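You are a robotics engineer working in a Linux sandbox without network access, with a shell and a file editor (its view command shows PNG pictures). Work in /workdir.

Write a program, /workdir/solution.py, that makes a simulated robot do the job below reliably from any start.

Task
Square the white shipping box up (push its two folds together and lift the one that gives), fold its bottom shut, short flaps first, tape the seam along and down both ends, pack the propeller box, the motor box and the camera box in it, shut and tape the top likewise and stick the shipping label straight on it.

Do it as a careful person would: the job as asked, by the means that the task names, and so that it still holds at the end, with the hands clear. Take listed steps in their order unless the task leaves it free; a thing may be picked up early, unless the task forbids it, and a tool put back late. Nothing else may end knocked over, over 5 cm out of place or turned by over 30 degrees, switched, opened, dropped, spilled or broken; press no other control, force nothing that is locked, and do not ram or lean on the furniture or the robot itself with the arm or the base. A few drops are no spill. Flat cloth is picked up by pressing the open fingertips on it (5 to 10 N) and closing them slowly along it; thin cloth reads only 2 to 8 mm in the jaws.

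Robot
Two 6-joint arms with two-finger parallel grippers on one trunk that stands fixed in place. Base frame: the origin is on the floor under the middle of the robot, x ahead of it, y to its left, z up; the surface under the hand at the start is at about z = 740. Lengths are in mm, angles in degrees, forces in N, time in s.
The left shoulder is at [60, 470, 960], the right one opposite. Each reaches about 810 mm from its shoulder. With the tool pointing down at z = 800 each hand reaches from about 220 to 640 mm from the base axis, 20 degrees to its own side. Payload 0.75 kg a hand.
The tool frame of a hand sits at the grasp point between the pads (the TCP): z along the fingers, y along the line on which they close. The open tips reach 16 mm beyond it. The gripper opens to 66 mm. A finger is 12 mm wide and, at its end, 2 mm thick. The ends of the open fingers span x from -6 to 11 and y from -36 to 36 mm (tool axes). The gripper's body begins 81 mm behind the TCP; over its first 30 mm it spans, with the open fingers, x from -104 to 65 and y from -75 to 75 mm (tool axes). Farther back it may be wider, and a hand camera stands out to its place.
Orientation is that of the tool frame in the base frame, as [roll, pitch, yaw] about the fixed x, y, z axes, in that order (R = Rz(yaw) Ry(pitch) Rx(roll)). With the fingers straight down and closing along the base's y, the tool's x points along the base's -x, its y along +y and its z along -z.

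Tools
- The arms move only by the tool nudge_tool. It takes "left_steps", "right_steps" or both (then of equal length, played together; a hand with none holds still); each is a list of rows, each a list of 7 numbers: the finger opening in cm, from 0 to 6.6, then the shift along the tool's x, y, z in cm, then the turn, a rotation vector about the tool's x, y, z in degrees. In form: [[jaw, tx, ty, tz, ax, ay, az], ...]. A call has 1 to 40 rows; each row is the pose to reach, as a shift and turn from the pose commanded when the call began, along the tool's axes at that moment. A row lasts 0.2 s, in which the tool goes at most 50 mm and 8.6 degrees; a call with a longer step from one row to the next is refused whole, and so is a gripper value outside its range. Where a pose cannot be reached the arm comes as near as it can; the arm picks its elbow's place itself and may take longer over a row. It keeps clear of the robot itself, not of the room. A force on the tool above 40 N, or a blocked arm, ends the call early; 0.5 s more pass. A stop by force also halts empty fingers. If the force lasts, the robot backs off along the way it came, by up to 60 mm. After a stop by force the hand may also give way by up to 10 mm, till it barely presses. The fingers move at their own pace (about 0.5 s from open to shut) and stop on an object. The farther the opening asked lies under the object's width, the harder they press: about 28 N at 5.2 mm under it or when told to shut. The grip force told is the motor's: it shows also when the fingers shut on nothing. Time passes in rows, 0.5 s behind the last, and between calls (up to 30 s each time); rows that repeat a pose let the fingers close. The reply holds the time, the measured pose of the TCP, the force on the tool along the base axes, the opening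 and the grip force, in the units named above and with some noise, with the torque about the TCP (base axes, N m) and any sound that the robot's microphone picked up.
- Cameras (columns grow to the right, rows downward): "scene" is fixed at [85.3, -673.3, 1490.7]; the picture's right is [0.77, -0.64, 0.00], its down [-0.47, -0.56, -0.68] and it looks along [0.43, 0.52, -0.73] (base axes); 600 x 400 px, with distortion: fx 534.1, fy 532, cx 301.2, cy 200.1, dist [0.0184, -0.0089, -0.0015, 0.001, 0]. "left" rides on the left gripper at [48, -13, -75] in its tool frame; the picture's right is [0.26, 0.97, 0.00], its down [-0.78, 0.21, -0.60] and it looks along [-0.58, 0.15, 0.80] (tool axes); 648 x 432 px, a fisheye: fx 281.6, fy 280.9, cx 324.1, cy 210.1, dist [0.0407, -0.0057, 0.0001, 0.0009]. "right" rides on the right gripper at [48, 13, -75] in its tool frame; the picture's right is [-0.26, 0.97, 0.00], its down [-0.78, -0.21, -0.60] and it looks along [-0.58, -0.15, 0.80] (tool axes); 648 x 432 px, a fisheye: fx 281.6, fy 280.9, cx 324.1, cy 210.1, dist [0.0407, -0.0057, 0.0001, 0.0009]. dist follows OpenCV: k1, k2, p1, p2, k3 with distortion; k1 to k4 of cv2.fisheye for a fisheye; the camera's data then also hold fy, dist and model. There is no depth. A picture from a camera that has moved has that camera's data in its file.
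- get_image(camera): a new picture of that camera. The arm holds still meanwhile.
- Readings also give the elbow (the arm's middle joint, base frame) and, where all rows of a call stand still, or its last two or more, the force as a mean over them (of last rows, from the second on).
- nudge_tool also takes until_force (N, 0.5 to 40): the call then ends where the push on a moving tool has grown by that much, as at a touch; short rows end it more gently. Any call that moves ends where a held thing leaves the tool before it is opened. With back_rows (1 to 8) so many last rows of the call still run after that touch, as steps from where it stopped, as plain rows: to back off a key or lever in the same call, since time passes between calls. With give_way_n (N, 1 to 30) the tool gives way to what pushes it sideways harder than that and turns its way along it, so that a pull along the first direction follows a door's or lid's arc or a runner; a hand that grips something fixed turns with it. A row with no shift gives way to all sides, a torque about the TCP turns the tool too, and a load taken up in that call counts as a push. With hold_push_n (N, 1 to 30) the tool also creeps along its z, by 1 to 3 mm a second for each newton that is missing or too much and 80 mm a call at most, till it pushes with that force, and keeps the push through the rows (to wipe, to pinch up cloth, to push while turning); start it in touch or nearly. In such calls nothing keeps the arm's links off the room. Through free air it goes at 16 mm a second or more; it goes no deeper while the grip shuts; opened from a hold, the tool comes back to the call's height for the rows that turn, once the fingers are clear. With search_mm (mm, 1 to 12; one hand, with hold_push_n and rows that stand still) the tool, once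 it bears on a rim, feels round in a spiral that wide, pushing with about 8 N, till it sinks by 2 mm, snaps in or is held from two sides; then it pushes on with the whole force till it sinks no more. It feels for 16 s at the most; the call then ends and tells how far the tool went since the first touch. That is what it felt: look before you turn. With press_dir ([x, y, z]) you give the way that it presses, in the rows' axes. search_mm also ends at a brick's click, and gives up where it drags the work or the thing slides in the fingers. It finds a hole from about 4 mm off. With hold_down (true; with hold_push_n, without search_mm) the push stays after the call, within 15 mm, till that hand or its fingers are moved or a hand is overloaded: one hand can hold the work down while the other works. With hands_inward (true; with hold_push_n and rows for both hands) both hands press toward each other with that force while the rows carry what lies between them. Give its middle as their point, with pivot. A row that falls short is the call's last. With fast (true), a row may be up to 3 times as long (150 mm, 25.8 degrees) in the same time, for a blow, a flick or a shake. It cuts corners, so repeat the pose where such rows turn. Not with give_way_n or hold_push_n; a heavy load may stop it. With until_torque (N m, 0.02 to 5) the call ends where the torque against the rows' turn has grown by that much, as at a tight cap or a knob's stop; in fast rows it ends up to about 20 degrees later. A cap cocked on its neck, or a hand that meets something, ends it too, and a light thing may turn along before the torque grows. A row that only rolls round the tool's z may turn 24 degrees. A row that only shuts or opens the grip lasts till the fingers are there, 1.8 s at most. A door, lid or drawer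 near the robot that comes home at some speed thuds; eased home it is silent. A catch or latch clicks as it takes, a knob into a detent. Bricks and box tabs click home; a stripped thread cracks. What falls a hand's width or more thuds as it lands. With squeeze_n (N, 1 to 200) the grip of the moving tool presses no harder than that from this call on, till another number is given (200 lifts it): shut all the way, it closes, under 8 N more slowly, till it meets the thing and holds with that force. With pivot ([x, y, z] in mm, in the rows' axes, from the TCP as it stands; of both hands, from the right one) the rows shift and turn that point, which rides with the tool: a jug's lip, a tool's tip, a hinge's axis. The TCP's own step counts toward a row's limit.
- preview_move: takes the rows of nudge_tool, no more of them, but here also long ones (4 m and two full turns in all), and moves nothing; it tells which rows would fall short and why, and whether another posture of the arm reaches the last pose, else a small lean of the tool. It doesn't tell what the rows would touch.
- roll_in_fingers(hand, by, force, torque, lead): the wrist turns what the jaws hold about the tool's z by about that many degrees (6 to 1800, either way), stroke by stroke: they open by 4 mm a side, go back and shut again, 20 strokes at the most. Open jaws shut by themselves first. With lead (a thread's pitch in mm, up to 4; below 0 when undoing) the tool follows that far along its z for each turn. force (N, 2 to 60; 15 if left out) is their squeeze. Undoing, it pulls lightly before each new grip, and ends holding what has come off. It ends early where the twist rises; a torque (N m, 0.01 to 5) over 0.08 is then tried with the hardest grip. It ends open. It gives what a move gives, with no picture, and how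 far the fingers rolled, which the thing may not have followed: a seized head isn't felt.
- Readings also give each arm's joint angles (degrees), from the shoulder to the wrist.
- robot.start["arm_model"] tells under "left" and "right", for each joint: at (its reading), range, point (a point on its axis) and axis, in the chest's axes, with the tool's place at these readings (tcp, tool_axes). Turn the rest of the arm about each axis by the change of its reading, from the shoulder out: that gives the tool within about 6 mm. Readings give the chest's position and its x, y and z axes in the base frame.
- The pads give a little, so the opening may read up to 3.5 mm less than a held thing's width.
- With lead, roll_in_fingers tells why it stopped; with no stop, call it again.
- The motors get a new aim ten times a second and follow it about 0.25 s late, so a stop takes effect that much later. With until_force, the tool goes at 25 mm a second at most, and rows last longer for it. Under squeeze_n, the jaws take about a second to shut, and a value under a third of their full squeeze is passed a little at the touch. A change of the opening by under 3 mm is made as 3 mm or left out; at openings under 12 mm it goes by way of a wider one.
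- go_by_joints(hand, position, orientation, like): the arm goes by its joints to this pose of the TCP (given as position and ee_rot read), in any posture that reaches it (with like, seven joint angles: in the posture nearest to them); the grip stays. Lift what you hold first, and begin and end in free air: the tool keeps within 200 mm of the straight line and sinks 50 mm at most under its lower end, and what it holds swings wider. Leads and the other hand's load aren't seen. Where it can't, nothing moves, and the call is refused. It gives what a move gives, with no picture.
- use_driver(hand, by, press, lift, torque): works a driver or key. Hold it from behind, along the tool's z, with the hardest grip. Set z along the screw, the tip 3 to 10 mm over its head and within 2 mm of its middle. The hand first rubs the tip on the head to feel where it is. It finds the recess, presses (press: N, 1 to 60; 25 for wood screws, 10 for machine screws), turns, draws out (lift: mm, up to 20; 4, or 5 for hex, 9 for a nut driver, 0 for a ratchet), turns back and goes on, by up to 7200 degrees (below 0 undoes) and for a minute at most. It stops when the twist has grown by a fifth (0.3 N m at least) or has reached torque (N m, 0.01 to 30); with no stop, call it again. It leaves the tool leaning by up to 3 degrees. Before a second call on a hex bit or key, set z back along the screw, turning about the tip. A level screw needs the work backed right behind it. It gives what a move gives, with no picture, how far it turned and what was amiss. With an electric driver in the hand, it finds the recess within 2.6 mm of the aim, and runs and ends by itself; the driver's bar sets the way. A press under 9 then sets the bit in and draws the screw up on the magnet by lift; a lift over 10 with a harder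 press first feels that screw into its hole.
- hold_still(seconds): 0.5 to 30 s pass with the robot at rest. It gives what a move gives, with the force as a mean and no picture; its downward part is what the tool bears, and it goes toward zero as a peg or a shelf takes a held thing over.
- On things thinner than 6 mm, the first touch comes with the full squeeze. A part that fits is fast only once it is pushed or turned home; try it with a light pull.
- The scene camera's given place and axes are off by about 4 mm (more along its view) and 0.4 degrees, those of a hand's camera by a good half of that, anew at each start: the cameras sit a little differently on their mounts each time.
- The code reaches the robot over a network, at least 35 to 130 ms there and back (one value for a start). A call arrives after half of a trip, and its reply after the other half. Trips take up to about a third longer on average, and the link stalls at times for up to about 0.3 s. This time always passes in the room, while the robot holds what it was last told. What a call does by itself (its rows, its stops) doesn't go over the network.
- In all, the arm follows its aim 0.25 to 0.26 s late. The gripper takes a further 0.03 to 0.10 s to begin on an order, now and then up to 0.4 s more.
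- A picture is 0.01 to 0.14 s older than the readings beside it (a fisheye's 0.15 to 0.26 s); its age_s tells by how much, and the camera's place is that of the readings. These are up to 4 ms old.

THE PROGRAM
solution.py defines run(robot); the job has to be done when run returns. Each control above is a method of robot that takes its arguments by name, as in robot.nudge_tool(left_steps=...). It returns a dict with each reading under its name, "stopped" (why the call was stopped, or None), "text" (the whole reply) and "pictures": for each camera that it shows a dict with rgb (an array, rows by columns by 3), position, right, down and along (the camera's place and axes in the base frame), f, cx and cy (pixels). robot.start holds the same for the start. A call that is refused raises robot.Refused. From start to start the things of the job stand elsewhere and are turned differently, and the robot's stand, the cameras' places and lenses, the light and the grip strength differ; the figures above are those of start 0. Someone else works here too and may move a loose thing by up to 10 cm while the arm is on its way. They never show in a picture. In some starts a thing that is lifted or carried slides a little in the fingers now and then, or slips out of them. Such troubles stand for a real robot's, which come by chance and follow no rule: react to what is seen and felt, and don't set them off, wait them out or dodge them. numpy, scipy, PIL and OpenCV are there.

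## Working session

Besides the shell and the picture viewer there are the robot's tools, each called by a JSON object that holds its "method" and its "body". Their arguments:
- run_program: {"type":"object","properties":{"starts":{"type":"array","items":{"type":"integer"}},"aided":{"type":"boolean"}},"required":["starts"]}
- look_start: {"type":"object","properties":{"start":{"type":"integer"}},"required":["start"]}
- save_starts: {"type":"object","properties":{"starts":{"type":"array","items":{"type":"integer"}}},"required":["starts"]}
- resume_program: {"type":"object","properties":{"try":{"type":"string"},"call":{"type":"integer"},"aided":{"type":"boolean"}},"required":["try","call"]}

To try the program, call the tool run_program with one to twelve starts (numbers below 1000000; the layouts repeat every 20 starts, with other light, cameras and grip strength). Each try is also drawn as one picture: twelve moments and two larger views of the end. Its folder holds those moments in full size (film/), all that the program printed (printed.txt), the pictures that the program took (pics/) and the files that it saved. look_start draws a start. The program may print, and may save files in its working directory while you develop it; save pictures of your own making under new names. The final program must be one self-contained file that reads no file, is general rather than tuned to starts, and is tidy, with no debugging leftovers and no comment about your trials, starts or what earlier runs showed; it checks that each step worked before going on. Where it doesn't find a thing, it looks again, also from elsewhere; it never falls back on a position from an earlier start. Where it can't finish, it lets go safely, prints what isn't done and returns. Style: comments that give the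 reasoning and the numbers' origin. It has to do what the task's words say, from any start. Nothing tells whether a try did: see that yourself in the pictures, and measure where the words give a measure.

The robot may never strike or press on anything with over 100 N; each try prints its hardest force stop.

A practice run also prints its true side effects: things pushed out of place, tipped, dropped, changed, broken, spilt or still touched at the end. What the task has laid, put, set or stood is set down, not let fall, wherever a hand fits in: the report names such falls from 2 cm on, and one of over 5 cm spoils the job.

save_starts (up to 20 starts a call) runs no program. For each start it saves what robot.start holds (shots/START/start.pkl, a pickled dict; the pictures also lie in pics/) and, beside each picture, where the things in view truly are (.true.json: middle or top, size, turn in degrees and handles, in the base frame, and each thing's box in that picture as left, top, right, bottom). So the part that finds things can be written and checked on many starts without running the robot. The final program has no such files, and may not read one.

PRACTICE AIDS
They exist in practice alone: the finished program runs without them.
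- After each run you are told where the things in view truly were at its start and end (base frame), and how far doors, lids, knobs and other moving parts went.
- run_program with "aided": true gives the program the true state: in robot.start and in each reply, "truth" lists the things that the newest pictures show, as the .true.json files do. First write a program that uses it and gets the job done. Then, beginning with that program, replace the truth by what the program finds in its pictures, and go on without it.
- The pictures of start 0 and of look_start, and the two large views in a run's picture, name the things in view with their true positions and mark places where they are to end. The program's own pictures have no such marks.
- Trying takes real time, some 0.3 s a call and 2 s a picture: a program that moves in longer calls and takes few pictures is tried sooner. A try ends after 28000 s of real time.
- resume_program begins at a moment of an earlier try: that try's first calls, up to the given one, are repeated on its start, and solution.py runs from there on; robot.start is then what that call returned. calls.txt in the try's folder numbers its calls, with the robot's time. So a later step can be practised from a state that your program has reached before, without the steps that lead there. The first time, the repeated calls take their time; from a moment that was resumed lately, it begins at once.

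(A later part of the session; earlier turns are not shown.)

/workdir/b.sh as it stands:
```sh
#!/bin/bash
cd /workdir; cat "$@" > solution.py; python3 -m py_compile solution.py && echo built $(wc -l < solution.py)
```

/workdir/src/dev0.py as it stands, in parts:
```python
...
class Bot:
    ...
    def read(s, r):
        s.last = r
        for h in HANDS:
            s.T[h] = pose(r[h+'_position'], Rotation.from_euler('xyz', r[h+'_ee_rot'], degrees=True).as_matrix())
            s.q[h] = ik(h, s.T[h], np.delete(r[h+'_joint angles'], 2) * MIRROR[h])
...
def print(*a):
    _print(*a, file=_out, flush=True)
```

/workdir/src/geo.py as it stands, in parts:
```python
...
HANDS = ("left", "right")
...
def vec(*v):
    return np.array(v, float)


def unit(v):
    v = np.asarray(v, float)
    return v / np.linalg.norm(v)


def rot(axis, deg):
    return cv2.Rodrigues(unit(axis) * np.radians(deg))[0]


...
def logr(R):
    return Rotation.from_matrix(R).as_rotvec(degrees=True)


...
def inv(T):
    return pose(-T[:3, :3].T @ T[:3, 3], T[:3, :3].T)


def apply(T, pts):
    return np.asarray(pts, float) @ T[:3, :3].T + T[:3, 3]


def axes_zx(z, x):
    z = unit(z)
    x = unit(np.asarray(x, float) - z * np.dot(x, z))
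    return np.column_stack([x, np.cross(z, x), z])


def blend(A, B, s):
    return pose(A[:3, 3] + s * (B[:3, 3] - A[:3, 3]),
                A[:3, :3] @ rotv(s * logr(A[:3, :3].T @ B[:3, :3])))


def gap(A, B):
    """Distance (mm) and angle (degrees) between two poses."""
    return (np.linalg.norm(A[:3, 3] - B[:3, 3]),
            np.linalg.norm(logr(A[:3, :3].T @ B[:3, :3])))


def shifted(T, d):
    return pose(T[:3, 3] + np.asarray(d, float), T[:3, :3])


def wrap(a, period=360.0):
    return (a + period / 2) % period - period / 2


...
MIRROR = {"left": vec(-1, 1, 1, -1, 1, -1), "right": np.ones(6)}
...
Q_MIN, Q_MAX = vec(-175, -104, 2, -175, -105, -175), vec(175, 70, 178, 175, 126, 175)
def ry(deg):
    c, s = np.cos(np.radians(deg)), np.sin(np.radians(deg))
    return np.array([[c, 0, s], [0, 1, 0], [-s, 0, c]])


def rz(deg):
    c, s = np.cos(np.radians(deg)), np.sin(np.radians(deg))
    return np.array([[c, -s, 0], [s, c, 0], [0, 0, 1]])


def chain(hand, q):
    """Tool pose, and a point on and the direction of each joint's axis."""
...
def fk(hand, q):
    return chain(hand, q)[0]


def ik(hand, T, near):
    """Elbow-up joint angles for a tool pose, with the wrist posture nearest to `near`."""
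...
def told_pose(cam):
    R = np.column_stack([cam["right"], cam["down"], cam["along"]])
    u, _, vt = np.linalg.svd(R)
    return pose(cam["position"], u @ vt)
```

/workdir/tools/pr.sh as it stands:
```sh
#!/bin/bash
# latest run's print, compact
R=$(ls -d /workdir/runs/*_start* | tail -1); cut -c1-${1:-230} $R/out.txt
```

```bash
cd /workdir; cat > tools/fr3.py <<'E'
import sys,pickle,numpy as np
exec(open('/workdir/src/geo.py').read())
np.set_printoptions(precision=3,suppress=True,linewidth=170)
def tau(h,q):
    T,P,A=chain(h,q)
    com=[(1,(P[1]+P[2])/2,.8),(2,(P[2]+P[3])/2,.7),(5,apply(T,[-12,0,-110]),.9)]
    return np.array([sum(np.cross(c-P[j],[0,0,-9.81*m])@A[j] for k,c,m in com if k>=j)/1000 for j in range(6)])
for run in sys.argv[1:]:
  log=pickle.load(open(run+'/log.pkl','rb'))
  for h in HANDS:
    D=[]
    for e in log:
        if e['kind']!='move': continue
        q=e['q'][h]; qc=ik(h,e['cmd'][h],q); T,P,A=chain(h,q); r=e['r']
        F=np.array(r.get(h+'_mean force',r[h+'_force'])); M=np.array(r[h+'_moment'])
        t=np.array([(np.cross(T[:3,3]-P[j],F)/1000+M)@A[j] for j in range(6)])
        D.append(np.r_[qc-q,t,tau(h,q),np.sign(q-e['q0'][h])])
    D=np.array(D); print(run[-8:],h,len(D))
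    for j in range(6):
        A=np.c_[D[:,6+j],D[:,12+j],np.ones(len(D)),D[:,18+j]]; x=np.linalg.lstsq(A,D[:,j],rcond=None)[0]
        A2=np.c_[D[:,18+j],D[:,18+j]*abs(D[:,12+j]),D[:,12+j],np.ones(len(D))]; x2=np.linalg.lstsq(A2,D[:,6+j],rcond=None)[0]
        print(j,'dq~[t,tau,1,s]',x,(A@x-D[:,j]).std().round(3),' t~[s,s|tau|,tau,1]',x2,(A2@x2-D[:,6+j]).std().round(3),'tau range',D[:,12+j].min().round(2),D[:,12+j].max().round(2))
E
python3 tools/fr3.py runs/020_start10 runs/020_start3; cat src/e9.py
```

```text
_start10 left 110
0 dq~[t,tau,1,s] [-0.013  0.     0.037  0.151] 0.103  t~[s,s|tau|,tau,1] [-0.184  0.     0.    -0.076] 0.801 tau range 0.0 0.0
1 dq~[t,tau,1,s] [-0.123 -0.18  -0.041  0.897] 0.417  t~[s,s|tau|,tau,1] [-0.789  0.023  0.069  0.055] 1.115 tau range 2.68 7.9
2 dq~[t,tau,1,s] [ 0.001 -0.026 -0.14   0.368] 0.257  t~[s,s|tau|,tau,1] [ 0.046 -0.637 -0.624  2.088] 1.163 tau range 2.36 4.04
3 dq~[t,tau,1,s] [-0.044 -0.553 -0.044  0.151] 0.148  t~[s,s|tau|,tau,1] [-0.074  0.277  0.287  0.008] 0.363 tau range -0.62 0.61
4 dq~[t,tau,1,s] [-0.011 -0.281 -0.103  0.262] 0.201  t~[s,s|tau|,tau,1] [-0.093 -0.109 -0.184 -0.195] 1.701 tau range -0.52 0.36
5 dq~[t,tau,1,s] [-1.387 -1.25   0.031  0.178] 0.174  t~[s,s|tau|,tau,1] [-0.021  0.032 -0.042  0.006] 0.024 tau range -0.08 0.1
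_start10 right 110
0 dq~[t,tau,1,s] [-0.002  0.    -0.051  0.141] 0.162  t~[s,s|tau|,tau,1] [-0.205  0.     0.    -0.006] 0.622 tau range 0.0 0.0
1 dq~[t,tau,1,s] [-0.004 -0.179 -0.085  0.816] 0.146  t~[s,s|tau|,tau,1] [-0.409 -0.069  0.192 -0.32 ] 0.976 tau range 0.43 5.22
2 dq~[t,tau,1,s] [-0.028 -0.096 -0.036  0.451] 0.123  t~[s,s|tau|,tau,1] [ 1.178 -0.985 -0.409  1.637] 0.839 tau range 3.07 4.3
3 dq~[t,tau,1,s] [-0.028 -0.598  0.032  0.22 ] 0.153  t~[s,s|tau|,tau,1] [-0.001  0.069  0.216 -0.019] 0.502 tau range -0.42 0.7
4 dq~[t,tau,1,s] [ 0.016 -0.312  0.026  0.227] 0.161  t~[s,s|tau|,tau,1] [ 0.053 -0.578 -0.073 -0.172] 1.373 tau range -0.49 0.62
5 dq~[t,tau,1,s] [ 1.33  -1.006 -0.031  0.255] 0.226  t~[s,s|tau|,tau,1] [-0.018 -0.005  0.054  0.005] 0.035 tau range -0.1 0.07
0_start3 left 110
0 dq~[t,tau,1,s] [0.001 0.    0.019 0.188] 0.126  t~[s,s|tau|,tau,1] [-0.272  0.     0.    -0.077] 0.835 tau range 0.0 0.0
1 dq~[t,tau,1,s] [-0.089 -0.227  0.173  0.962] 0.352  t~[s,s|tau|,tau,1] [-0.748  0.01   0.031  0.202] 1.122 tau range 2.67 7.89
2 dq~[t,tau,1,s] [-0.007  0.062 -0.449  0.4  ] 0.239  t~[s,s|tau|,tau,1] [-1.551 -0.172 -0.845  2.779] 1.458 tau range 2.36 4.04
3 dq~[t,tau,1,s] [ 0.004 -0.556 -0.013  0.201] 0.114  t~[s,s|tau|,tau,1] [-0.107  0.405  0.314 -0.004] 0.406 tau range -0.62 0.61
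4 dq~[t,tau,1,s] [-0.02  -0.336 -0.11   0.281] 0.203  t~[s,s|tau|,tau,1] [-0.069 -0.241 -0.645 -0.276] 1.74 tau range -0.52 0.35
5 dq~[t,tau,1,s] [-0.726 -1.61   0.014  0.178] 0.169  t~[s,s|tau|,tau,1] [-0.01  -0.164 -0.09   0.007] 0.027 tau range -0.08 0.1
0_start3 right 110
0 dq~[t,tau,1,s] [ 0.019 -0.    -0.045  0.156] 0.182  t~[s,s|tau|,tau,1] [-0.228  0.     0.     0.01 ] 0.604 tau range 0.0 0.0
1 dq~[t,tau,1,s] [-0.007 -0.197  0.025  0.7  ] 0.17  t~[s,s|tau|,tau,1] [-0.255 -0.089  0.204 -0.377] 0.915 tau range 0.4 5.2
2 dq~[t,tau,1,s] [ 0.001 -0.27   0.61   0.489] 0.189  t~[s,s|tau|,tau,1] [ 1.546 -1.031 -0.15   0.712] 0.746 tau range 3.08 4.3
3 dq~[t,tau,1,s] [-0.048 -0.583  0.061  0.202] 0.159  t~[s,s|tau|,tau,1] [-0.007  0.04   0.14  -0.001] 0.459 tau range -0.42 0.7
4 dq~[t,tau,1,s] [-0.012 -0.233  0.028  0.29 ] 0.195  t~[s,s|tau|,tau,1] [-0.027 -0.394  0.16  -0.127] 1.235 tau range -0.48 0.62
5 dq~[t,tau,1,s] [ 1.48  -0.369  0.015  0.233] 0.25  t~[s,s|tau|,tau,1] [-0.024  0.02  -0.05  -0.007] 0.036 tau range -0.1 0.06
def run(robot):
    b = Dev(robot, {h: [0]*18 for h in HANDS}); rng = np.random.default_rng(1)
    b.joints('left', down([330,300,1000]), [0,0,100,0,80,0]); b.joints('right', down([330,-300,1000]), [0,0,100,0,80,0])
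    for k in range(110):
        C = {}
        for h in HANDS:
            q0 = ik(h, b.cmd[h], b.q[h]); sg = 1 if h == 'right' else -1
            while True:
                q = q0 + rng.choice([-1,1], 6) * rng.uniform(2, 6 if k%2 else 18, 6)
                T = fk(h, q); p = T[:3,3]
                if 250<p[0]<520 and 130 < -sg*p[1] < 600 and 930<p[2]<1150 and 20<q[4]<105 and abs(q[3])<110 and abs(q[5])<100 and 25<q[2]<150 and T[2,2]<-0.1 and -60<q[1]<60: break
            n = 12 if k%3 else 24
            C[h] = [fk(h, q0+(q-q0)*(i+1)/n) for i in range(n)]
        b.go(**C, hold=0, step=49, turn=8.5)
    b.save()
```

```bash
cd /workdir
cat > src/bot.py <<'E'


# A joint comes to rest short of its command: by its friction in the way it last turned, and by
# what its soft drive yields to a torque. Both were measured on the arms (degrees; degrees per N m).
FRICTION = vec(0.15, 0.5, 0.42, 0.19, 0.26, 0.2)
FRICTION_PER_NM = vec(0, 0.088, 0, 0, 0, 0)
SAG_PER_NM = vec(0, 0.205, 0.085, 0.54, 0.25, 1.1)
YIELD_PER_NM = vec(0.1, 0.1, 0.1, 0.5, 0.3, 1.1)


def joint_torques(points, axes, at, force, last=5):
    """Torques (N m) that a force at a point puts on the joints up to `last`."""
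    torques = np.einsum("ij,ij->i", np.cross(at - points, force), axes) / 1000
    torques[last + 1:] = 0
    return torques


class Arm:
    """One arm. Poses are true ones: the readings corrected by the joints' zero errors and the base's shift."""

    def __init__(self, hand):
        self.hand = hand
        self.zero, self.base = np.zeros(6), np.zeros(3)
        self.q = self.cmd = self.goal = None
        self.way, self.trim, self.push = np.zeros(6), np.zeros(6), np.zeros(3)
        self.load = None
        self.jaw = 66.0

    def read(self, reply):
        h = self.hand
        self.told = pose(reply[h + "_position"], Rotation.from_euler("xyz", reply[h + "_ee_rot"], degrees=True).as_matrix())
        self.q = ik(h, self.told, np.delete(reply[h + "_joint angles"], 2) * MIRROR[h])
        self.opening = reply[h + "_finger_gap"]

    def pose_at(self, q):
        return shifted(fk(self.hand, q + self.zero), self.base)

    def joints_at(self, T, near=None):
        near = self.q if near is None else np.asarray(near, float)
        return ik(self.hand, shifted(T, -self.base), near + self.zero) - self.zero

    @property
    def pose(self):
        return self.pose_at(self.q)

    def command(self, q, before, push):
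        """The pose to command so that the joints come from `before` to q, pressing with `push` there."""
        self.way = np.where(np.abs(q - before) > 0.03, np.sign(q - before), self.way)
        T, points, axes = chain(self.hand, q)
        weight = sum(joint_torques(points, axes, at, -9.81 * kg * Z, last) for at, kg, last in (
            ((points[1] + points[2]) / 2, 0.8, 1), ((points[2] + points[3]) / 2, 0.7, 2),
            (apply(T, [-12, 0, -110]), 0.9, 5)))
        outer = -joint_torques(points, axes, T[:3, 3], push)
        if self.load:
            outer += joint_torques(points, axes, apply(T, self.load[1]), -9.81 * self.load[0] * Z)
        friction = FRICTION + FRICTION_PER_NM * np.abs(weight + outer)
        return fk(self.hand, q + self.way * friction - SAG_PER_NM * weight - YIELD_PER_NM * outer + self.trim)


def subdivide(starts, paths, step, turn):
    """Cuts the hands' paths alike into pieces of at most `step` mm and `turn` degrees."""
    before, rows = dict(starts), {h: [] for h in paths}
    for k in range(len(next(iter(paths.values())))):
        n = max(int(np.ceil(max(np.array(gap(before[h], paths[h][k])) / [step, turn]) - 1e-6)) for h in paths) or 1
        for h in paths:
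            rows[h] += [blend(before[h], paths[h][k], (i + 1) / n) for i in range(n)]
            before[h] = paths[h][k]
    return rows


class Bot:
    def __init__(self, robot):
        self.robot = robot
        self.left, self.right = Arm("left"), Arm("right")
        self.arms = {"left": self.left, "right": self.right}
        self.read(robot.start)

    def read(self, reply):
        self.reply = reply
        for arm in self.arms.values():
            arm.read(reply)

    def take_over(self):
        """Rows count from the commanded pose, which no reading tells: command one that is known."""
        for h, arm in self.arms.items():
            arm.cmd = arm.told
            self.read(self.robot.go_by_joints(
                hand=h, position=arm.cmd[:3, 3].tolist(), like=np.insert(arm.q * MIRROR[h], 2, 0).tolist(),
                orientation=Rotation.from_matrix(arm.cmd[:3, :3]).as_euler("xyz", degrees=True).tolist()))
            arm.goal = arm.pose

    def send(self, commands, wait=1, **options):
        """Plays commanded poses. False if the robot stopped on the way."""
        rows = subdivide({h: self.arms[h].cmd for h in commands}, commands, 49, 8.5)
        rows = {h: r + r[-1:] * wait for h, r in rows.items()}
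        for first in range(0, len(next(iter(rows.values()))), 40):
            steps = {}
            for h in rows:
                arm = self.arms[h]
                shifts = [inv(arm.cmd) @ T for T in rows[h][first:first + 40]]
                steps[h + "_steps"] = [[arm.jaw / 10, *(D[:3, 3] / 10).tolist(), *logr(D[:3, :3]).tolist()] for D in shifts]
                arm.cmd = rows[h][first:first + 40][-1]
            self.read(self.robot.nudge_tool(**steps, **options))
            if self.reply["stopped"]:
                # After a stop the robot commands the pose that it has reached.
                for h in rows:
                    arm = self.arms[h]
                    arm.cmd, arm.goal, arm.trim, arm.push = arm.told, arm.pose, np.zeros(6), np.zeros(3)
                return False
        return True

    def follow(self, joint_rows, push=None, keep_trim=False, **options):
        """Takes the arms through rows of joint angles; `push` is reached within the first three rows."""
        commands = {}
        for h, rows in joint_rows.items():
            arm, wanted = self.arms[h], np.asarray((push or {}).get(h, np.zeros(3)), float)
            if not keep_trim:
                arm.trim = np.zeros(6)
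            before, commands[h] = arm.q, []
            for k, q in enumerate(rows):
                share = min(1.0, (k + 1) / min(3, len(rows)))
                commands[h].append(arm.command(q, before, arm.push + share * (wanted - arm.push)))
                before = np.where(np.abs(q - before) > 0.03, q, before)
            arm.goal, arm.push = arm.pose_at(rows[-1]), wanted
        return self.send(commands, **options)

    def move(self, left=None, right=None, step=25, turn=6, **options):
        """Moves the hands on straight lines through one pose each, or lists of as many poses."""
        paths = {h: p if isinstance(p, list) else [p] for h, p in zip(HANDS, (left, right)) if p is not None}
        joint_rows = {}
        for h, rows in subdivide({h: self.arms[h].goal for h in paths}, paths, step, turn).items():
            q, joint_rows[h] = self.arms[h].q, []
            for T in rows:
                q = self.arms[h].joints_at(T, q)
                joint_rows[h].append(q)
        return self.follow(joint_rows, **options)

    def settle(self, *hands, tolerance=1.0, tries=5):
        """In free air: trims the command until the hands are where they were sent."""
        for _ in range(tries):
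            commands = {}
            for h in hands:
                arm = self.arms[h]
                far, turned = gap(arm.pose, arm.goal)
                if far > tolerance or turned > 0.7 * tolerance:
                    q = arm.joints_at(arm.goal)
                    short = q - arm.q
                    arm.trim = arm.trim + np.where(short * arm.way > 0, 0.9, 0.4) * short * (np.abs(short) > 0.03)
                    commands[h] = [arm.command(q, arm.q, arm.push)]
            if not commands:
                break
            self.send(commands, wait=0)

    def grip(self, left=None, right=None, **options):
        """Sets the jaws' openings (mm) with the hands still."""
        commands = {}
        for h, opening in zip(HANDS, (left, right)):
            if opening is not None:
                self.arms[h].jaw = opening
                commands[h] = [self.arms[h].cmd]
        self.send(commands, wait=2, **options)
E
cat > src/dev2.py <<'E'


import pickle
_out = open('out.txt', 'w')
_print = print
def print(*a):
    _print(*a, file=_out, flush=True)
np.set_printoptions(precision=1, suppress=True, linewidth=200)
KNOWN={10: {'left': [1.66,-0.51,0.55,-5.38,-1.62,-1.7, -3.3,3.7,-0.3], 'right': [0.15,-0.3,0.6,-0.6,0.73,1.5, 5.2,0.9,0]}}
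class Count:
    def __init__(s, r): s.r = r; s.start = r.start; s.n = 0
    def __getattr__(s, k):
        f = getattr(s.r, k)
        def g(**kw):
            s.n += 1; r = f(**kw)
            extra = [l for l in r.get('text', '').split('\n') if l and not l.startswith(('t:', 'left_', 'right_', 'chest', 'left joints', 'right joints', 'stopped in')) and 'stops so far' not in l] if k != 'get_image' else []
            if r.get('stopped') or extra: print('call', s.n, 'STOP', (r.get('stopped') or '')[:110], [e[:140] for e in extra])
            return r
        return g
class Dev(Bot):
    def __init__(s, robot, cal=KNOWN[10], state=None):
        super().__init__(Count(robot)); s.log = []; s.truth = {}
        for h, a in s.arms.items():
            a.zero, a.base = np.array(cal[h][:6]), np.array(cal[h][6:9])
        if state is None: s.take_over()
        else:
            for h, d in pickle.load(open('/workdir/runs/%s/state%d.pkl' % state, 'rb')).items(): s.arms[h].__dict__.update(d)
            s.robot.n = state[1]
    @property
    def n(s): return s.robot.n
    def mark(s, tag=''):
        pickle.dump({h: a.__dict__ for h, a in s.arms.items()}, open('state%d.pkl' % s.n, 'wb')); print('MARK', s.n, tag)
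    def follow(s, rows, **kw):
        for h, R in rows.items():
            a = s.arms[h]; q0 = a.q
            for q in R:
                if (q < Q_MIN).any() or (q > Q_MAX).any() or np.abs(q-q0).max() > 30 or q[2] < 12: print('WARN', s.n, h, q0.round(), q.round(), a.pose_at(q)[:3, 3].round()); break
                q0 = q
        return super().follow(rows, **kw)
    def jmove(s, h, T, near=None, **kw):
        a = s.arms[h]; q1 = a.joints_at(T, near); q0 = a.q
        n = int(np.abs(q1-q0).max()/3)+1
        while True:
            Q = [q0+(q1-q0)*k/n for k in range(n+1)]; C = [fk(h, q) for q in Q]
            if max(max(np.array(gap(a_, c))/[30, 6]) for a_, c in zip(C, C[1:])) < 1: break
            n += 2
        s.follow({h: Q[1:]}, **kw)
        if np.abs(q1-a.q).max()>4: print('jmove', s.n, h, q1.round(), a.q.round())
    def look(s, c='scene'):
        r = s.robot.get_image(camera=c); p = r['pictures'][c]; T = told_pose(p)
        if c != 'scene': T = s.arms[c].pose @ inv(s.arms[c].told) @ T
        s.truth = {x['name'].replace('white shipping ', ''): x for x in r.get('truth') or []}
        s.log.append(dict(n=s.n, cam=c, pic={k: v for k, v in p.items() if k != 'rgb'}, truth=s.truth, camT=T, q={h: a.q for h, a in s.arms.items()}, true={h: a.pose for h, a in s.arms.items()}))
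        p['T'] = T; return p
    def save(s): pickle.dump(s.log, open('log.pkl', 'wb'))
    def say(s, h, tag=''):
        r = s.reply; a = s.arms[h]; T = a.pose
        print(s.n, tag, h[0], 'p', T[:3, 3], 'err', T[:3, 3]-a.goal[:3, 3], logr(T[:3,:3]@a.goal[:3,:3].T), 'F', np.round(r.get(h+'_mean force', r[h+'_force'])), 'gap', a.opening)
    def box(s, tag='', cam='scene'):
        s.look(cam); t = s.truth; b = t.get('box', {})
        print(s.n, tag, 'BOX', b.get('centre'), b.get('yaw'), 'tilt', b.get('tilt'), 'in', t.get('box inside',{}).get('top'), ' '.join(''.join(w[0] for w in k.split()[1:3]).upper()+'=%.0f'%v['now'] for k, v in sorted(t.items()) if 'now' in v))
MOUNT = {'left': pose([48, -13, -75], axes_zx([-0.58, 0.15, 0.80], [0.26, 0.97, 0])),
         'right': pose([48, 13, -75], axes_zx([-0.58, -0.15, 0.80], [-0.26, 0.97, 0]))}
def down(p, yaw=0, tilt=0): return pose(p, rz(yaw) @ ry(180 - tilt))
def tool(p, z, x): return pose(p, axes_zx(z, x))
def lean(az, t): return rz(az) @ vec(np.sin(np.radians(t)), 0, -np.cos(np.radians(t)))
def tipx(p, z, x, xo=3.5, yo=0):
    R = axes_zx(z, x); return pose(np.asarray(p, float) - R @ [xo, yo, 16], R)
def view(h, eye, tgt, dn=-Z, off=-14):
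    eye = np.array(eye, float); z = unit(np.array(tgt, float) - eye)
    return pose(eye, axes_zx(z, np.cross(dn, z)) @ rot(X, off)) @ inv(MOUNT[h])
def pickplace(b, h, x, to, yaw2):
    yaw = wrap(x['yaw'], 180 if x['name'] != 'motor box' else 90)
    if yaw < -80 and h == 'left': yaw += 180
    P = down(np.array(x['centre'])+[0,0,4], yaw); Q = down([*to, P[2,3]], yaw2); b.arms[h].jaw = 66
    b.move(**{h: [shifted(P,[0,0,130]), shifted(P,[0,0,50])]}); b.say(h); b.move(**{h: P}, step=10); b.grip(**{h: 0}); b.say(h)
    b.move(**{h: [shifted(P,[0,0,90]), shifted(Q,[0,0,90]), shifted(Q,[0,0,15])]}); b.move(**{h: Q}, step=5); b.say(h); b.grip(**{h: 66}); b.move(**{h: shifted(Q,[0,0,120])})
def ang(b):
    t = b.truth; return next((t[k]['now'] for k in ('box left wall', 'box right wall') if k in t), None)
def gunpose(p, az, phi):
    """roller centre at p, travel azimuth az, the surface below at angle phi in the gun"""
    t = rz(az) @ X
    return pose(p, np.column_stack([-Z, -t, np.cross(Z, t)]) @ rz(-phi))
GR = pose([-176, 34.5, -9], axes_zx(-Z, -X))   # tool in roller frame
E
cat > src/e10.py <<'E'
def run(robot):
    b = Dev(robot); b.look(); t = b.truth; b.say('left'); b.say('right')
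    pickplace(b, 'left', t['camera box'], (270, 290), 0); pickplace(b, 'left', t['motor box'], (270, 200), 0); pickplace(b, 'left', t['propeller box'], (400, 290), 90)
    b.mark('parked'); b.grip(0, 0); D = []
    for h, p in (('left', (330, 80)), ('right', (250, -440))):
      for az, tl in ((0, 0), (0, 35), (90, 35), (-90, 35), (180, 20)):
        if h == 'left' and az == 90 or az == 0 and tl and h == 'right': p = (p[0]+20, p[1])
        T = lambda z: tipx([*p, z], lean(az, tl), -X)
        b.move(**{h: [T(800), T(750)]}); b.say(h, 'air'); b.settle(h); b.say(h, 'settled'); a = b.arms[h]
        for z in (738, 734, 730, 726):
            ok = b.move(**{h: T(z)}, step=3, keep_trim=True, wait=3)
            if not ok: break
            D.append((h, a.q, ik(h, a.cmd, a.q), b.reply[h+'_mean force'], b.reply[h+'_moment'], a.way))
        b.say(h, 'press')
        b.move(**{h: T(800)})
    pickle.dump(D, open('D.pkl', 'wb'))
E
./b.sh src/geo.py src/bot.py src/dev2.py src/e10.py
```

```text
built 427
```

{"method": "run_program", "body": {"starts": [10], "aided": true}}

```text
start 10: the program crashed; ended at 88 s after 51 calls; force stops 3, the hardest at 40 N; side effects: none; picture: runs/021_start10/film.png
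truly, at the start (base frame, mm): white shipping box middle [383.0, -180.0, 742.0], turned -90.0 degrees; propeller box middle [393.0, 55.0, 755.0], turned -88.0 degrees; white shipping box inside top [338.0, -180.0, 818.0], turned -90.0 degrees; motor box middle [300.0, 5.0, 760.0], turned -86.0 degrees; camera box middle [284.0, 125.0, 757.0], turned -41.0 degrees; shipping label middle [515.0, 85.0, 815.0], turned -90.0 degrees; white shipping box back wall middle [383.0, -330.0, 751.0], turned to 178.0 degrees (shut 90.0, open 0.0); white shipping box back bottom flap middle [294.0, -330.0, 751.0], turned to 0.0 degrees (shut 90.0, open 0.0); white shipping box back top flap middle [472.0, -330.0, 751.0], turned to 0.0 degrees (shut 90.0, open 0.0); white shipping box left wall middle [383.0, -145.0, 748.0], turned to 2.0 degrees (shut 90.0, open 0.0); white shipping box front bottom flap middle [294.0, -180.0, 742.0], turned to 0.0 degrees (shut 90.0, open 0.0); white shipping box front top flap middle [472.0, -180.0, 742.0], turned to 0.0 degrees (shut 90.0, open 0.0); white shipping box left bottom flap middle [298.0, -145.0, 748.0], turned to 0.0 degrees (shut 90.0, open 0.0); white shipping box left top flap middle [468.0, -145.0, 748.0], turned to 0.0 degrees (shut 90.0, open 0.0); blue tape gun middle [419.0, -566.0, 769.0], turned 10.0 degrees; label feeder middle [541.0, 85.0, 777.0], turned -90.0 degrees
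truly, at the end (base frame, mm): white shipping box middle [383.0, -180.0, 742.0], turned -90.0 degrees; propeller box middle [404.0, 290.0, 755.0], turned -90.0 degrees; white shipping box inside top [338.0, -180.0, 818.0], turned -90.0 degrees; motor box middle [252.0, 185.0, 766.0], turned -64.0 degrees; camera box middle [322.0, 200.0, 757.0], turned -39.0 degrees; shipping label middle [515.0, 85.0, 815.0], turned -90.0 degrees; label feeder middle [541.0, 85.0, 777.0], turned -90.0 degrees; white shipping box left wall middle [383.0, -145.0, 748.0], turned to 2.0 degrees (shut 90.0, open 0.0); white shipping box left bottom flap middle [298.0, -145.0, 748.0], turned to 0.0 degrees (shut 90.0, open 0.0); white shipping box back wall middle [383.0, -330.0, 751.0], turned to 178.0 degrees (shut 90.0, open 0.0); white shipping box left top flap middle [468.0, -145.0, 748.0], turned to 0.0 degrees (shut 90.0, open 0.0); white shipping box back bottom flap middle [294.0, -330.0, 751.0], turned to 0.0 degrees (shut 90.0, open 0.0); white shipping box back top flap middle [472.0, -330.0, 751.0], turned to 0.0 degrees (shut 90.0, open 0.0); white shipping box front bottom flap middle [294.0, -180.0, 742.0], turned to 0.0 degrees (shut 90.0, open 0.0); white shipping box front top flap middle [472.0, -180.0, 742.0], turned to 0.0 degrees (shut 90.0, open 0.0); blue tape gun middle [419.0, -566.0, 769.0], turned 10.0 degrees
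truly, parts that move: white shipping box back wall turns from 90 (shut) to 0 (open) degrees: 178 at the start, 178 to 178 on the way, 178 at the end; white shipping box back bottom flap turns from 90 (shut) to 0 (open) degrees: 0 at the start, 0 to 0 on the way, 0 at the end; white shipping box back top flap turns from 90 (shut) to 0 (open) degrees: 0 at the start, 0 to 0 on the way, 0 at the end; white shipping box left wall turns from 90 (shut) to 0 (open) degrees: 2 at the start, 2 to 2 on the way, 2 at the end; white shipping box front bottom flap turns from 90 (shut) to 0 (open) degrees: 0 at the start, 0 to 0 on the way, 0 at the end; white shipping box front top flap turns from 90 (shut) to 0 (open) degrees: 0 at the start, 0 to 0 on the way, 0 at the end; white shipping box left bottom flap turns from 90 (shut) to 0 (open) degrees: 0 at the start, 0 to 0 on the way, 0 at the end; white shipping box left top flap turns from 90 (shut) to 0 (open) degrees: 0 at the start, 0 to 0 on the way, 0 at the end
Traceback (most recent call last):
  File "solution.py", line 424, in run
    D.append((h, a.q, ik(h, a.cmd, a.q), b.reply[h+'_mean force'], b.reply[h+'_moment'], a.way))
                                         ~~~~~~~^^^^^^^^^^^^^^^^^
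KeyError: 'left_mean force'
```

```bash
cd /workdir; tools/pr.sh
```

```text
3  l p [ 274.2   74.1 1062.8] err [-0.1  0.1 -0.2] [0. 0. 0.] F [-1. -1.  3.] gap 65.9
3  r p [ 380.3 -266.1  987.3] err [0. 0. 0.] [0. 0. 0.] F [0. 0. 2.] gap 65.9
4  l p [283.9 126.1 812. ] err [-0.1  1.1  1. ] [-0.  -0.3 -0.1] F [ 1. -0.  3.] gap 65.9
6  l p [283.7 125.6 760.7] err [-0.3  0.6 -0.3] [-0.1  0.1  0.1] F [ 0. -0.  4.] gap 0.0
8  l p [268.2 290.1 762. ] err [-1.8  0.1  1. ] [-0.1  0.  -0.1] F [-0. -2.  5.] gap 0.0
11  l p [299.7   4.9 815.2] err [-0.3 -0.1  1.2] [-0.2  0.1  0.3] F [ 1. -2.  4.] gap 65.9
13  l p [299.8   5.2 765. ] err [-0.2  0.2  1. ] [-0.  -0.3 -0.4] F [-1.  2.  5.] gap 50.0
call 15 STOP stopped in row 2 (left hand): the force on the tool passed its limit at 40 N (the readings are from after the  []
15  l p [274.6 193.  795.8] err [0. 0. 0.] [0. 0. 0.] F [ 1. -1.  3.] gap 50.4
18  l p [398.4  55.  820.7] err [ 5.4 -0.  11.7] [-0.8 -0.9  0.5] F [ 2. -3.  4.] gap 65.9
20  l p [395.5  52.5 768.1] err [ 2.5 -2.5  9.1] [-0.6 -0.4 -0.1] F [-0.  0.  6.] gap 41.8
22  l p [403.3 287.9 768.6] err [ 3.3 -2.1  9.6] [-0.5 -1.  -0.2] F [ 3. -1. 12.] gap 41.8
MARK 24 parked
26 air l p [336.1  78.4 776.4] err [ 2.6 -1.6 10.4] [-0.7 -1.  -0.4] F [ 2. -2.  5.] gap 0.0
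27 settled l p [334.3  80.2 766.4] err [0.8 0.2 0.4] [-0.   0.   0.2] F [-7. 10.  3.] gap 0.0
call 31 STOP stopped in row 3 (left hand): the force on the tool passed its limit at 40 N (the readings are from after the  []
31 press l p [334.1  82.5 755.9] err [0. 0. 0.] [0. 0. 0.] F [ 1. -3.  0.] gap 0.0
33 air l p [325.9  74.2 775.9] err [ 2.3 -5.8 10.8] [-1.3 -0.8  0. ] F [-4.  9.  4.] gap 0.0
37 settled l p [324.2  80.2 764.6] err [ 0.5  0.2 -0.5] [-0.  -0.1  0.3] F [ 3. -9. -6.] gap 0.0
call 41 STOP stopped in row 2 (left hand): the force on the tool passed its limit at 40 N (the readings are from after the  []
41 press l p [324.8  79.7 757.8] err [0. 0. 0.] [0. 0. 0.] F [-1.  4.  2.] gap 0.7
WARN 42 left [-62.  68.  31.  23. 113. -56.] [-62.  70.  31.  23. 111. -57.] [353.  71. 788.]
call 43 STOP  ['left hand out of reach, approached as far as the arm can: row 11 (row 11: joint 2 at its end (1 is at the shoulder); short by 10.0 mm and 0.']
43 air l p [354.9  66.9 785.3] err [ 1.4 -3.9 22.2] [-1.5 -0.2  0.1] F [-8. 14.  4.] gap 0.0
call 45 STOP  ['left hand out of reach, approached as far as the arm can: row 1 (row 1: joint 2 at its end (1 is at the shoulder); short by 9.0 mm and 1.0 d']
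48 settled l p [349.   75.4 761.5] err [-4.5  4.5 -1.6] [-0.  -0.   0.3] F [ 3. -6.  1.] gap 0.0
WARN 48 left [-62.  70.  36.  22. 106. -59.] [-62.  73.  30.  23. 109. -58.] [354.  71. 760.]
WARN 49 left [-62.  70.  37.  22. 104. -60.] [-62.  75.  29.  23. 109. -58.] [354.  71. 749.]
WARN 50 left [-62.  70.  38.  22. 104. -60.] [-62.  75.  28.  23. 108. -58.] [354.  71. 745.]
call 51 STOP  ['left hand out of reach, approached as far as the arm can: row 2 (row 2: joint 2 at its end (1 is at the shoulder); short by 4.0 mm and 0.0 d']
```

```bash
cd /workdir; python3 - <<'E'
s=open('src/bot.py').read()
a=s.index('    def take_over'); b=s.index('    def send')
s=s[:a]+'''    def take_over(self, *hands):
        """Rows count from the commanded pose, which no reading tells: command one that holds the arm where it is."""
        for h in hands:
            arm = self.arms[h]
            arm.way, arm.trim, arm.push = np.zeros(6), np.zeros(6), np.zeros(3)
            arm.cmd = arm.command(arm.q, arm.q, arm.push)
            try:
                self.read(self.robot.go_by_joints(
                    hand=h, position=arm.cmd[:3, 3].tolist(), like=np.insert(arm.q * MIRROR[h], 2, 0).tolist(),
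                    orientation=Rotation.from_matrix(arm.cmd[:3, :3]).as_euler("xyz", degrees=True).tolist()))
            except self.robot.Refused as why:
                print("could not take the", h, "arm over:", why)
            arm.goal = arm.pose

'''+s[b:]
a=s.index('                # After a stop the robot'); b=s.index('                return False')
s=s[:a]+'                self.take_over(*rows)\n'+s[b:]
open('src/bot.py','w').write(s)
s=open('src/dev2.py').read()
s=s.replace('s.take_over()','s.take_over(*HANDS)').replace("s.start = r.start; s.n = 0","s.start = r.start; s.n = 0; s.Refused = r.Refused")
s=s.replace('''def pickplace(b, h, x, to, yaw2):
    yaw = wrap(x['yaw'], 180 if x['name'] != 'motor box' else 90)
    if yaw < -80 and h == 'left': yaw += 180
    P = down(np.array(x['centre'])+[0,0,4], yaw); Q = down([*to, P[2,3]], yaw2); b.arms[h].jaw = 66
    b.move(**{h: [shifted(P,[0,0,130]), shifted(P,[0,0,50])]}); b.say(h); b.move(**{h: P}, step=10); b.grip(**{h: 0}); b.say(h)
    b.move(**{h: [shifted(P,[0,0,90]), shifted(Q,[0,0,90]), shifted(Q,[0,0,15])]}); b.move(**{h: Q}, step=5); b.say(h); b.grip(**{h: 66}); b.move(**{h: shifted(Q,[0,0,120])})''',
'''def pickplace(b, h, x, to, yaw2):
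    b.arms[h].jaw = 66
    for dz in (130, 50):
        yaw = wrap(x['yaw'], 180 if x['name'] != 'motor box' else 90)
        if yaw < -80 and h == 'left': yaw += 180
        P = down(np.array(x['centre'])+[0,0,4], yaw); Q = down([*to, P[2,3]], yaw2)
        b.move(**{h: shifted(P,[0,0,dz])}); b.look(h); x = b.truth.get(x['name'], x)
    b.move(**{h: P}, step=10); b.grip(**{h: 0}); b.say(h)
    b.move(**{h: [shifted(P,[0,0,90]), shifted(Q,[0,0,90]), shifted(Q,[0,0,15])]}); b.move(**{h: Q}, step=5); b.grip(**{h: 66}); b.move(**{h: shifted(Q,[0,0,120])})''')
open('src/dev2.py','w').write(s)
E
cat > src/e10.py <<'E'
def run(robot):
    b = Dev(robot); b.look(); t = b.truth
    pickplace(b, 'left', t['camera box'], (270, 290), 0); pickplace(b, 'left', t['motor box'], (270, 200), 0); pickplace(b, 'left', t['propeller box'], (400, 290), 90)
    b.mark('parked'); b.grip(0, 0); D = []
    for h, p, dirs in (('left', (360, 130), ((0, 0), (0, 35), (-90, 35), (-45, 40), (180, 10))), ('right', (300, -430), ((0,0), (0, 35), (90, 25), (-90, 25)))):
      for az, tl in dirs:
        T = lambda z: tipx([*p, z], lean(az, tl), -X)
        b.move(**{h: [T(830), T(750)]}); b.say(h, 'air'); b.settle(h); b.say(h, 'settled'); a = b.arms[h]
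        for z in (738, 735, 732, 729):
            ok = b.move(**{h: T(z)}, step=3, keep_trim=True, wait=3)
            if not ok: break
            D.append((h, a.q, a.joints_at(a.goal), b.reply[h+'_force'], b.reply[h+'_moment'], a.way))
        b.say(h, 'press')
        b.move(**{h: T(830)})
    pickle.dump(D, open('D.pkl', 'wb'))
E
./b.sh src/geo.py src/bot.py src/dev2.py src/e10.py
```

```text
built 431
```

{"method": "run_program", "body": {"starts": [10], "aided": true}}

```text
start 10: the program ran to its end; ended at 179 s after 119 calls; force stops 4, the hardest at 46 N; side effects: none; picture: runs/022_start10/film.png
truly, at the start (base frame, mm): white shipping box middle [383.0, -180.0, 742.0], turned -90.0 degrees; propeller box middle [393.0, 55.0, 755.0], turned -88.0 degrees; white shipping box inside top [338.0, -180.0, 818.0], turned -90.0 degrees; motor box middle [300.0, 5.0, 760.0], turned -86.0 degrees; camera box middle [284.0, 125.0, 757.0], turned -41.0 degrees; shipping label middle [515.0, 85.0, 815.0], turned -90.0 degrees; white shipping box back wall middle [383.0, -330.0, 751.0], turned to 178.0 degrees (shut 90.0, open 0.0); white shipping box back bottom flap middle [294.0, -330.0, 751.0], turned to 0.0 degrees (shut 90.0, open 0.0); white shipping box back top flap middle [472.0, -330.0, 751.0], turned to 0.0 degrees (shut 90.0, open 0.0); white shipping box left wall middle [383.0, -145.0, 748.0], turned to 2.0 degrees (shut 90.0, open 0.0); white shipping box front bottom flap middle [294.0, -180.0, 742.0], turned to 0.0 degrees (shut 90.0, open 0.0); white shipping box front top flap middle [472.0, -180.0, 742.0], turned to 0.0 degrees (shut 90.0, open 0.0); white shipping box left bottom flap middle [298.0,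 -145.0, 748.0], turned to 0.0 degrees (shut 90.0, open 0.0); white shipping box left top flap middle [468.0, -145.0, 748.0], turned to 0.0 degrees (shut 90.0, open 0.0); blue tape gun middle [419.0, -566.0, 769.0], turned 10.0 degrees; label feeder middle [541.0, 85.0, 777.0], turned -90.0 degrees
truly, at the end (base frame, mm): white shipping box middle [384.0, -178.0, 742.0], turned -90.0 degrees; propeller box middle [400.0, 288.0, 755.0], turned -90.0 degrees; white shipping box inside top [339.0, -178.0, 818.0], turned -90.0 degrees; motor box middle [270.0, 201.0, 760.0], turned -90.0 degrees; camera box middle [270.0, 289.0, 757.0], turned 0.0 degrees; shipping label middle [515.0, 85.0, 815.0], turned -90.0 degrees; white shipping box back bottom flap middle [295.0, -328.0, 751.0], turned to 0.4 degrees (shut 90.0, open 0.0); white shipping box back wall middle [384.0, -328.0, 751.0], turned to 178.0 degrees (shut 90.0, open 0.0); label feeder middle [541.0, 85.0, 777.0], turned -90.0 degrees; white shipping box back top flap middle [473.0, -327.0, 751.0], turned to 0.0 degrees (shut 90.0, open 0.0); blue tape gun middle [441.0, -598.0, 769.0], turned 41.0 degrees; white shipping box front bottom flap middle [295.0, -178.0, 742.0], turned to 0.0 degrees (shut 90.0, open 0.0); white shipping box left wall middle [384.0, -143.0, 748.0], turned to 2.0 degrees (shut 90.0, open 0.0); white shipping box left bottom flap middle [299.0, -143.0, 748.0], turned to 0.0 degrees (shut 90.0, open 0.0); white shipping box left top flap middle [469.0, -142.0, 748.0], turned to 0.0 degrees (shut 90.0, open 0.0); white shipping box front top flap middle [473.0, -177.0, 742.0], turned to -0.0 degrees (shut 90.0, open 0.0)
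truly, parts that move: white shipping box back wall turns from 90 (shut) to 0 (open) degrees: 178 at the start, 178 to 178 on the way, 178 at the end; white shipping box back bottom flap turns from 90 (shut) to 0 (open) degrees: 0 at the start, 0 to 0.4 on the way, 0.4 at the end; white shipping box back top flap turns from 90 (shut) to 0 (open) degrees: 0 at the start, 0 to 0 on the way, 0 at the end; white shipping box left wall turns from 90 (shut) to 0 (open) degrees: 2 at the start, 2 to 2 on the way, 2 at the end; white shipping box front bottom flap turns from 90 (shut) to 0 (open) degrees: 0 at the start, 0 to 0 on the way, 0 at the end; white shipping box front top flap turns from 90 (shut) to 0 (open) degrees: 0 at the start, 0 to 0 on the way, -0 at the end; white shipping box left bottom flap turns from 90 (shut) to 0 (open) degrees: 0 at the start, 0 to 0 on the way, 0 at the end; white shipping box left top flap turns from 90 (shut) to 0 (open) degrees: 0 at the start, 0 to 0 on the way, 0 at the end
```

```bash
cd /workdir; tools/pr.sh 130; cat > tools/fr4.py <<'E'
import sys,pickle,numpy as np
exec(open('/workdir/src/geo.py').read())
np.set_printoptions(precision=2,suppress=True,linewidth=170)
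D=pickle.load(open(sys.argv[1]+'/D.pkl','rb')); R=[]
for h,q,qg,F,M,w in D:
    T,P,A=chain(h,q); t=np.array([(np.cross(T[:3,3]-P[j],F)/1000+M)@A[j] for j in range(6)]); R.append(np.r_[q-qg,t])
R=np.array(R)
for j in range(6):
    x=np.polyfit(R[:,6+j],R[:,j],1); print(j,x.round(3),np.corrcoef(R[:,6+j],R[:,j])[0,1].round(2),R[:,6+j].min().round(1),R[:,6+j].max().round(1))
E
python3 tools/fr4.py $(ls -d runs/* | tail -1)
```

```text
9  l p [283.1 125.  761. ] err [-0.9 -0.  -0. ] [-0.1  0.  -0.1] F [ 2. -3.  8.] gap 46.8
19  l p [300.8   5.8 763. ] err [ 0.8  0.8 -1. ] [ 0.2 -0.2 -0.4] F [-3.  8.  4.] gap 50.0
29  l p [392.7  56.1 759.5] err [-0.3  1.1  0.5] [-0.2  0.1  0. ] F [ 0. -0.  5.] gap 41.8
MARK 33 parked
35 air l p [362.3 130.  766.5] err [-1.2  0.   0.5] [-0.3  0.  -0. ] F [ 2. -2.  5.] gap 0.0
39 settled l p [363.2 130.7 766.1] err [-0.3  0.7  0.1] [-0.1  0.1 -0.1] F [ 5. -7. -7.] gap 0.0
43 press l p [364.9 128.1 756. ] err [ 1.4 -1.9 11. ] [-0.5 -0.2  0. ] F [-4.  5. 21.] gap 0.0
45 air l p [353.3 128.7 765.8] err [-0.4 -1.3  0.7] [ 0.1  0.1 -0.3] F [-4.  7.  4.] gap 0.0
49 settled l p [353.9 130.1 765.2] err [0.2 0.1 0. ] [-0.1 -0.2  0.1] F [ 2. -1.  4.] gap 0.0
call 53 STOP stopped in row 2 (left hand): the force on the tool passed its limit at 41 N (the readings are from after the  []
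54 press l p [354.5 129.1 758. ] err [0. 0. 0.] [0. 0. 0.] F [ 0.  1. -2.] gap 0.0
56 air l p [365.6 139.3 763.8] err [2.1 0.1 0.7] [-0.1 -0.2  0.2] F [-6.  5.  6.] gap 0.0
57 settled l p [362.8 139.  762.7] err [-0.7 -0.2 -0.4] [ 0.   0.  -0.6] F [-0. -1.  2.] gap 0.0
61 press l p [364.5 137.1 754.2] err [ 1.  -2.1 12.1] [-0.8 -0.6 -0.8] F [-14.  20.  28.] gap 0.0
63 air l p [354.6 135.7 763.6] err [-1.3 -2.4 -0. ] [-0.2 -0.2 -0.2] F [-5.  4.  5.] gap 0.0
65 settled l p [356.2 138.6 763.8] err [0.3 0.5 0.2] [ 0.2 -0.  -0.1] F [-1.  1. -7.] gap 0.0
call 69 STOP stopped in row 3 (left hand): the force on the tool passed its limit at 40 N (the readings are from after the  []
70 press l p [358.3 135.6 757.2] err [0. 0. 0.] [0. 0. 0.] F [-1.  0. -0.] gap 0.0
WARN 70 left [-51.  20. 127. -19.  -5. -30.] [-51.  16. 126. -51.  -2.   2.] [356. 138. 844.]
WARN 71 left [-51.  16. 127. -23.  -2. -25.] [-50.  16. 122.  12.   9. -59.] [357. 137. 844.]
call 72 STOP  ["left hand out of reach, approached as far as the arm can: row 1 (row 1: the arm can't take that pose from this pos
72 air l p [354.3 136.4 844.4] err [-11.9   6.4  79.3] [-30.8 -35.6   9.5] F [-2. -1. -7.] gap 0.0
call 73 STOP  ["left hand out of reach, approached as far as the arm can: row 1 (row 1: the arm can't take that pose from this pos
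call 74 STOP  ["left hand out of reach, approached as far as the arm can: row 1 (row 1: the arm can't take that pose from this pos
call 75 STOP  ["left hand out of reach, approached as far as the arm can: row 1 (row 1: the arm can't take that pose from this pos
call 76 STOP  ["left hand out of reach, approached as far as the arm can: row 1 (row 1: the arm can't take that pose from this pos
call 77 STOP  ["left hand out of reach, approached as far as the arm can: row 1 (row 1: the arm can't take that pose from this pos
77 settled l p [355.7 137.6 844.6] err [-10.5   7.6  79.4] [-30.5 -35.5  10.3] F [ 1. -4. -4.] gap 0.0
WARN 77 left [-51.  16. 126. -32.  -1. -17.] [-47.  43.  84.  -3.  62. -39.] [366. 130. 762.]
WARN 78 left [-53.  15. 126. -45.  -0.  -6.] [-47.  45.  84.  -3.  60. -39.] [366. 130. 750.]
WARN 79 left [-53.  15. 127. -37.  -0. -15.] [-47.  45.  84.  -3.  60. -38.] [366. 130. 747.]
WARN 80 left [-53.  15. 127.  -5.  -0. -47.] [-47.  45.  84.  -3.  60. -38.] [366. 130. 744.]
81 press l p [327.4 122.1 845.6] err [-38.8  -7.9 101.4] [-32.5 -31.7   9.9] F [ 5. -8. -5.] gap 0.0
WARN 81 left [-54.  15. 127.  15.  -0. -68.] [-47.  43.  84.  -3.  62. -39.] [366. 130. 764.]
call 82 STOP  ['left hand out of reach, approached as far as the arm can: row 11 (row 11: joint 5 at its end (1 is at the shoulder
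83 air r p [ 302.2 -429.1  763.5] err [-1.3  0.9 -2.5] [0.4 0.  0.2] F [4. 2. 6.] gap 0.0
85 settled r p [ 302.9 -430.4  765.5] err [-0.6 -0.4 -0.5] [-0.3 -0.  -0.1] F [-4. -1. -8.] gap 0.0
call 86 STOP stopped in row 5 (right hand): the force on the tool passed its limit at 42 N (the readings are from after the []
87 press r p [ 305.  -430.1  763. ] err [0. 0. 0.] [0. 0. 0.] F [-2. -2.  2.] gap 0.0
WARN 88 right [ 16. -18. 162. -47.  10.  60.] [ 19. -18. 166. -98.  10. 113.] [ 294. -430.  845.]
call 89 STOP  ['right hand out of reach, approached as far as the arm can: row 10 (row 10: joint 6 at its end (1 is at the shoulde
89 air r p [ 295.9 -429.8  785.8] err [ 2.2  0.2 20.7] [-0.2 -0.1 -0.1] F [-2. -2.  7.] gap 0.0
call 90 STOP  ['right hand out of reach, approached as far as the arm can: row 1 (row 1: joint 6 at its end (1 is at the shoulder)
call 91 STOP  ['right hand out of reach, approached as far as the arm can: row 1 (row 1: joint 6 at its end (1 is at the shoulder)
call 92 STOP  ['right hand out of reach, approached as far as the arm can: row 1 (row 1: joint 6 at its end (1 is at the shoulder)
call 93 STOP  ['right hand out of reach, approached as far as the arm can: row 1 (row 1: joint 6 at its end (1 is at the shoulder)
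call 94 STOP  ['right hand out of reach, approached as far as the arm can: row 1 (row 1: joint 6 at its end (1 is at the shoulder)
94 settled r p [ 292.3 -427.4  782.3] err [-1.4  2.6 17.1] [-0.4  1.  -0.3] F [-3. -2. -1.] gap 0.0
WARN 94 right [  21.    9.  167. -156.   30.  175.] [  19.   20.  167. -163.   41.  182.] [ 294. -430.  762.]
call 95 STOP  ['right hand out of reach, approached as far as the arm can: row 1 (row 1: joint 6 at its end (1 is at the shoulder)
WARN 95 right [  21.    9.  167. -156.   30.  175.] [  19.   25.  166. -164.   45.  184.] [ 294. -430.  750.]
WARN 96 right [  21.    9.  167. -155.   30.  175.] [  19.   26.  166. -165.   46.  184.] [ 294. -430.  747.]
call 97 STOP  ['right hand out of reach, approached as far as the arm can: row 1 (row 1: joint 6 at its end (1 is at the shoulder)
WARN 97 right [  21.    9.  167. -155.   30.  175.] [  19.   28.  166. -165.   47.  184.] [ 294. -430.  744.]
98 press r p [ 287.7 -427.4  779.3] err [-6.   2.6 35.2] [-0.2  2.6 -1. ] F [-2.  1. -5.] gap 0.0
WARN 98 right [  21.    9.  167. -155.   28.  175.] [  19.   18.  167. -163.   40.  181.] [ 294. -430.  764.]
WARN 99 right [ 41. -19. 142. -56.  49.  64.] [ 12. -18. 163. -38.   4.  49.] [ 295. -431.  845.]
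100 air r p [ 374.3 -426.4  894.5] err [ 70.8  10.4 130. ] [-23.5  -6.3   3.1] F [2. 1. 5.] gap 0.0
105 settled r p [ 473.6 -579.7 1036.4] err [ 170.1 -142.9  271.9] [ -79.1 -108.    -8.5] F [-7.  1.  6.] gap 0.0
WARN 105 right [ -12.   19.  142. -173.  100.  133.] [ -12.   18.  143. -131.  -35.  122.] [ 304. -437.  762.]
WARN 106 right [ -14.   23.  142. -170.  101.  129.] [ -12.   21.  143. -128.  -33.  119.] [ 304. -437.  750.]
WARN 107 right [ -14.   23.  142. -169.  101.  128.] [ -12.   22.  143. -127.  -32.  118.] [ 304. -437.  747.]
WARN 108 right [ -14.   23.  143. -168.  101.  127.] [ -12.   23.  143. -127.  -32.  117.] [ 304. -437.  744.]
109 press r p [ 464.  -607.6 1004.2] err [ 160.5 -170.8  260.7] [-90.1 -96.7  -5.2] F [ 4. -1.  2.] gap 0.0
WARN 109 right [ -14.   23.  143. -167.  100.  125.] [ -12.   18.  143. -132.  -35.  123.] [ 304. -437.  764.]
WARN 110 right [ 14.  -9. 119.   2.  65.   7.] [ -8.  -2. 142.  28.  45. -29.] [ 304. -435.  845.]
111 air r p [ 375.3 -404.3  885.5] err [ 71.8  18.9 121. ] [-22.3  -6.2   3.6] F [1. 2. 4.] gap 0.0
116 settled r p [ 298.  -440.7  754. ] err [ -5.5 -17.5 -10.5] [-1.   1.6 -0.5] F [-18.  -6.  27.] gap 0.0
call 117 STOP stopped in row 3 (right hand): the force on the tool passed its limit at 46 N (the readings are from after the []
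118 press r p [ 297.8 -441.   754.5] err [0. 0. 0.] [0. 0. 0.] F [-1.  2.  4.] gap 0.0
0 [-0.29 -0.92] -0.05 -0.8 0.6
1 [ -1.9  -12.32] -0.59 -8.1 1.6
2 [-2.94  9.61] -0.5 -3.6 4.7
3 [ 4.62 -7.12] 0.12 -1.0 1.0
4 [-2.42 10.72] -0.06 -1.0 3.7
5 [69.11 -0.08] 0.37 -0.1 0.2
```

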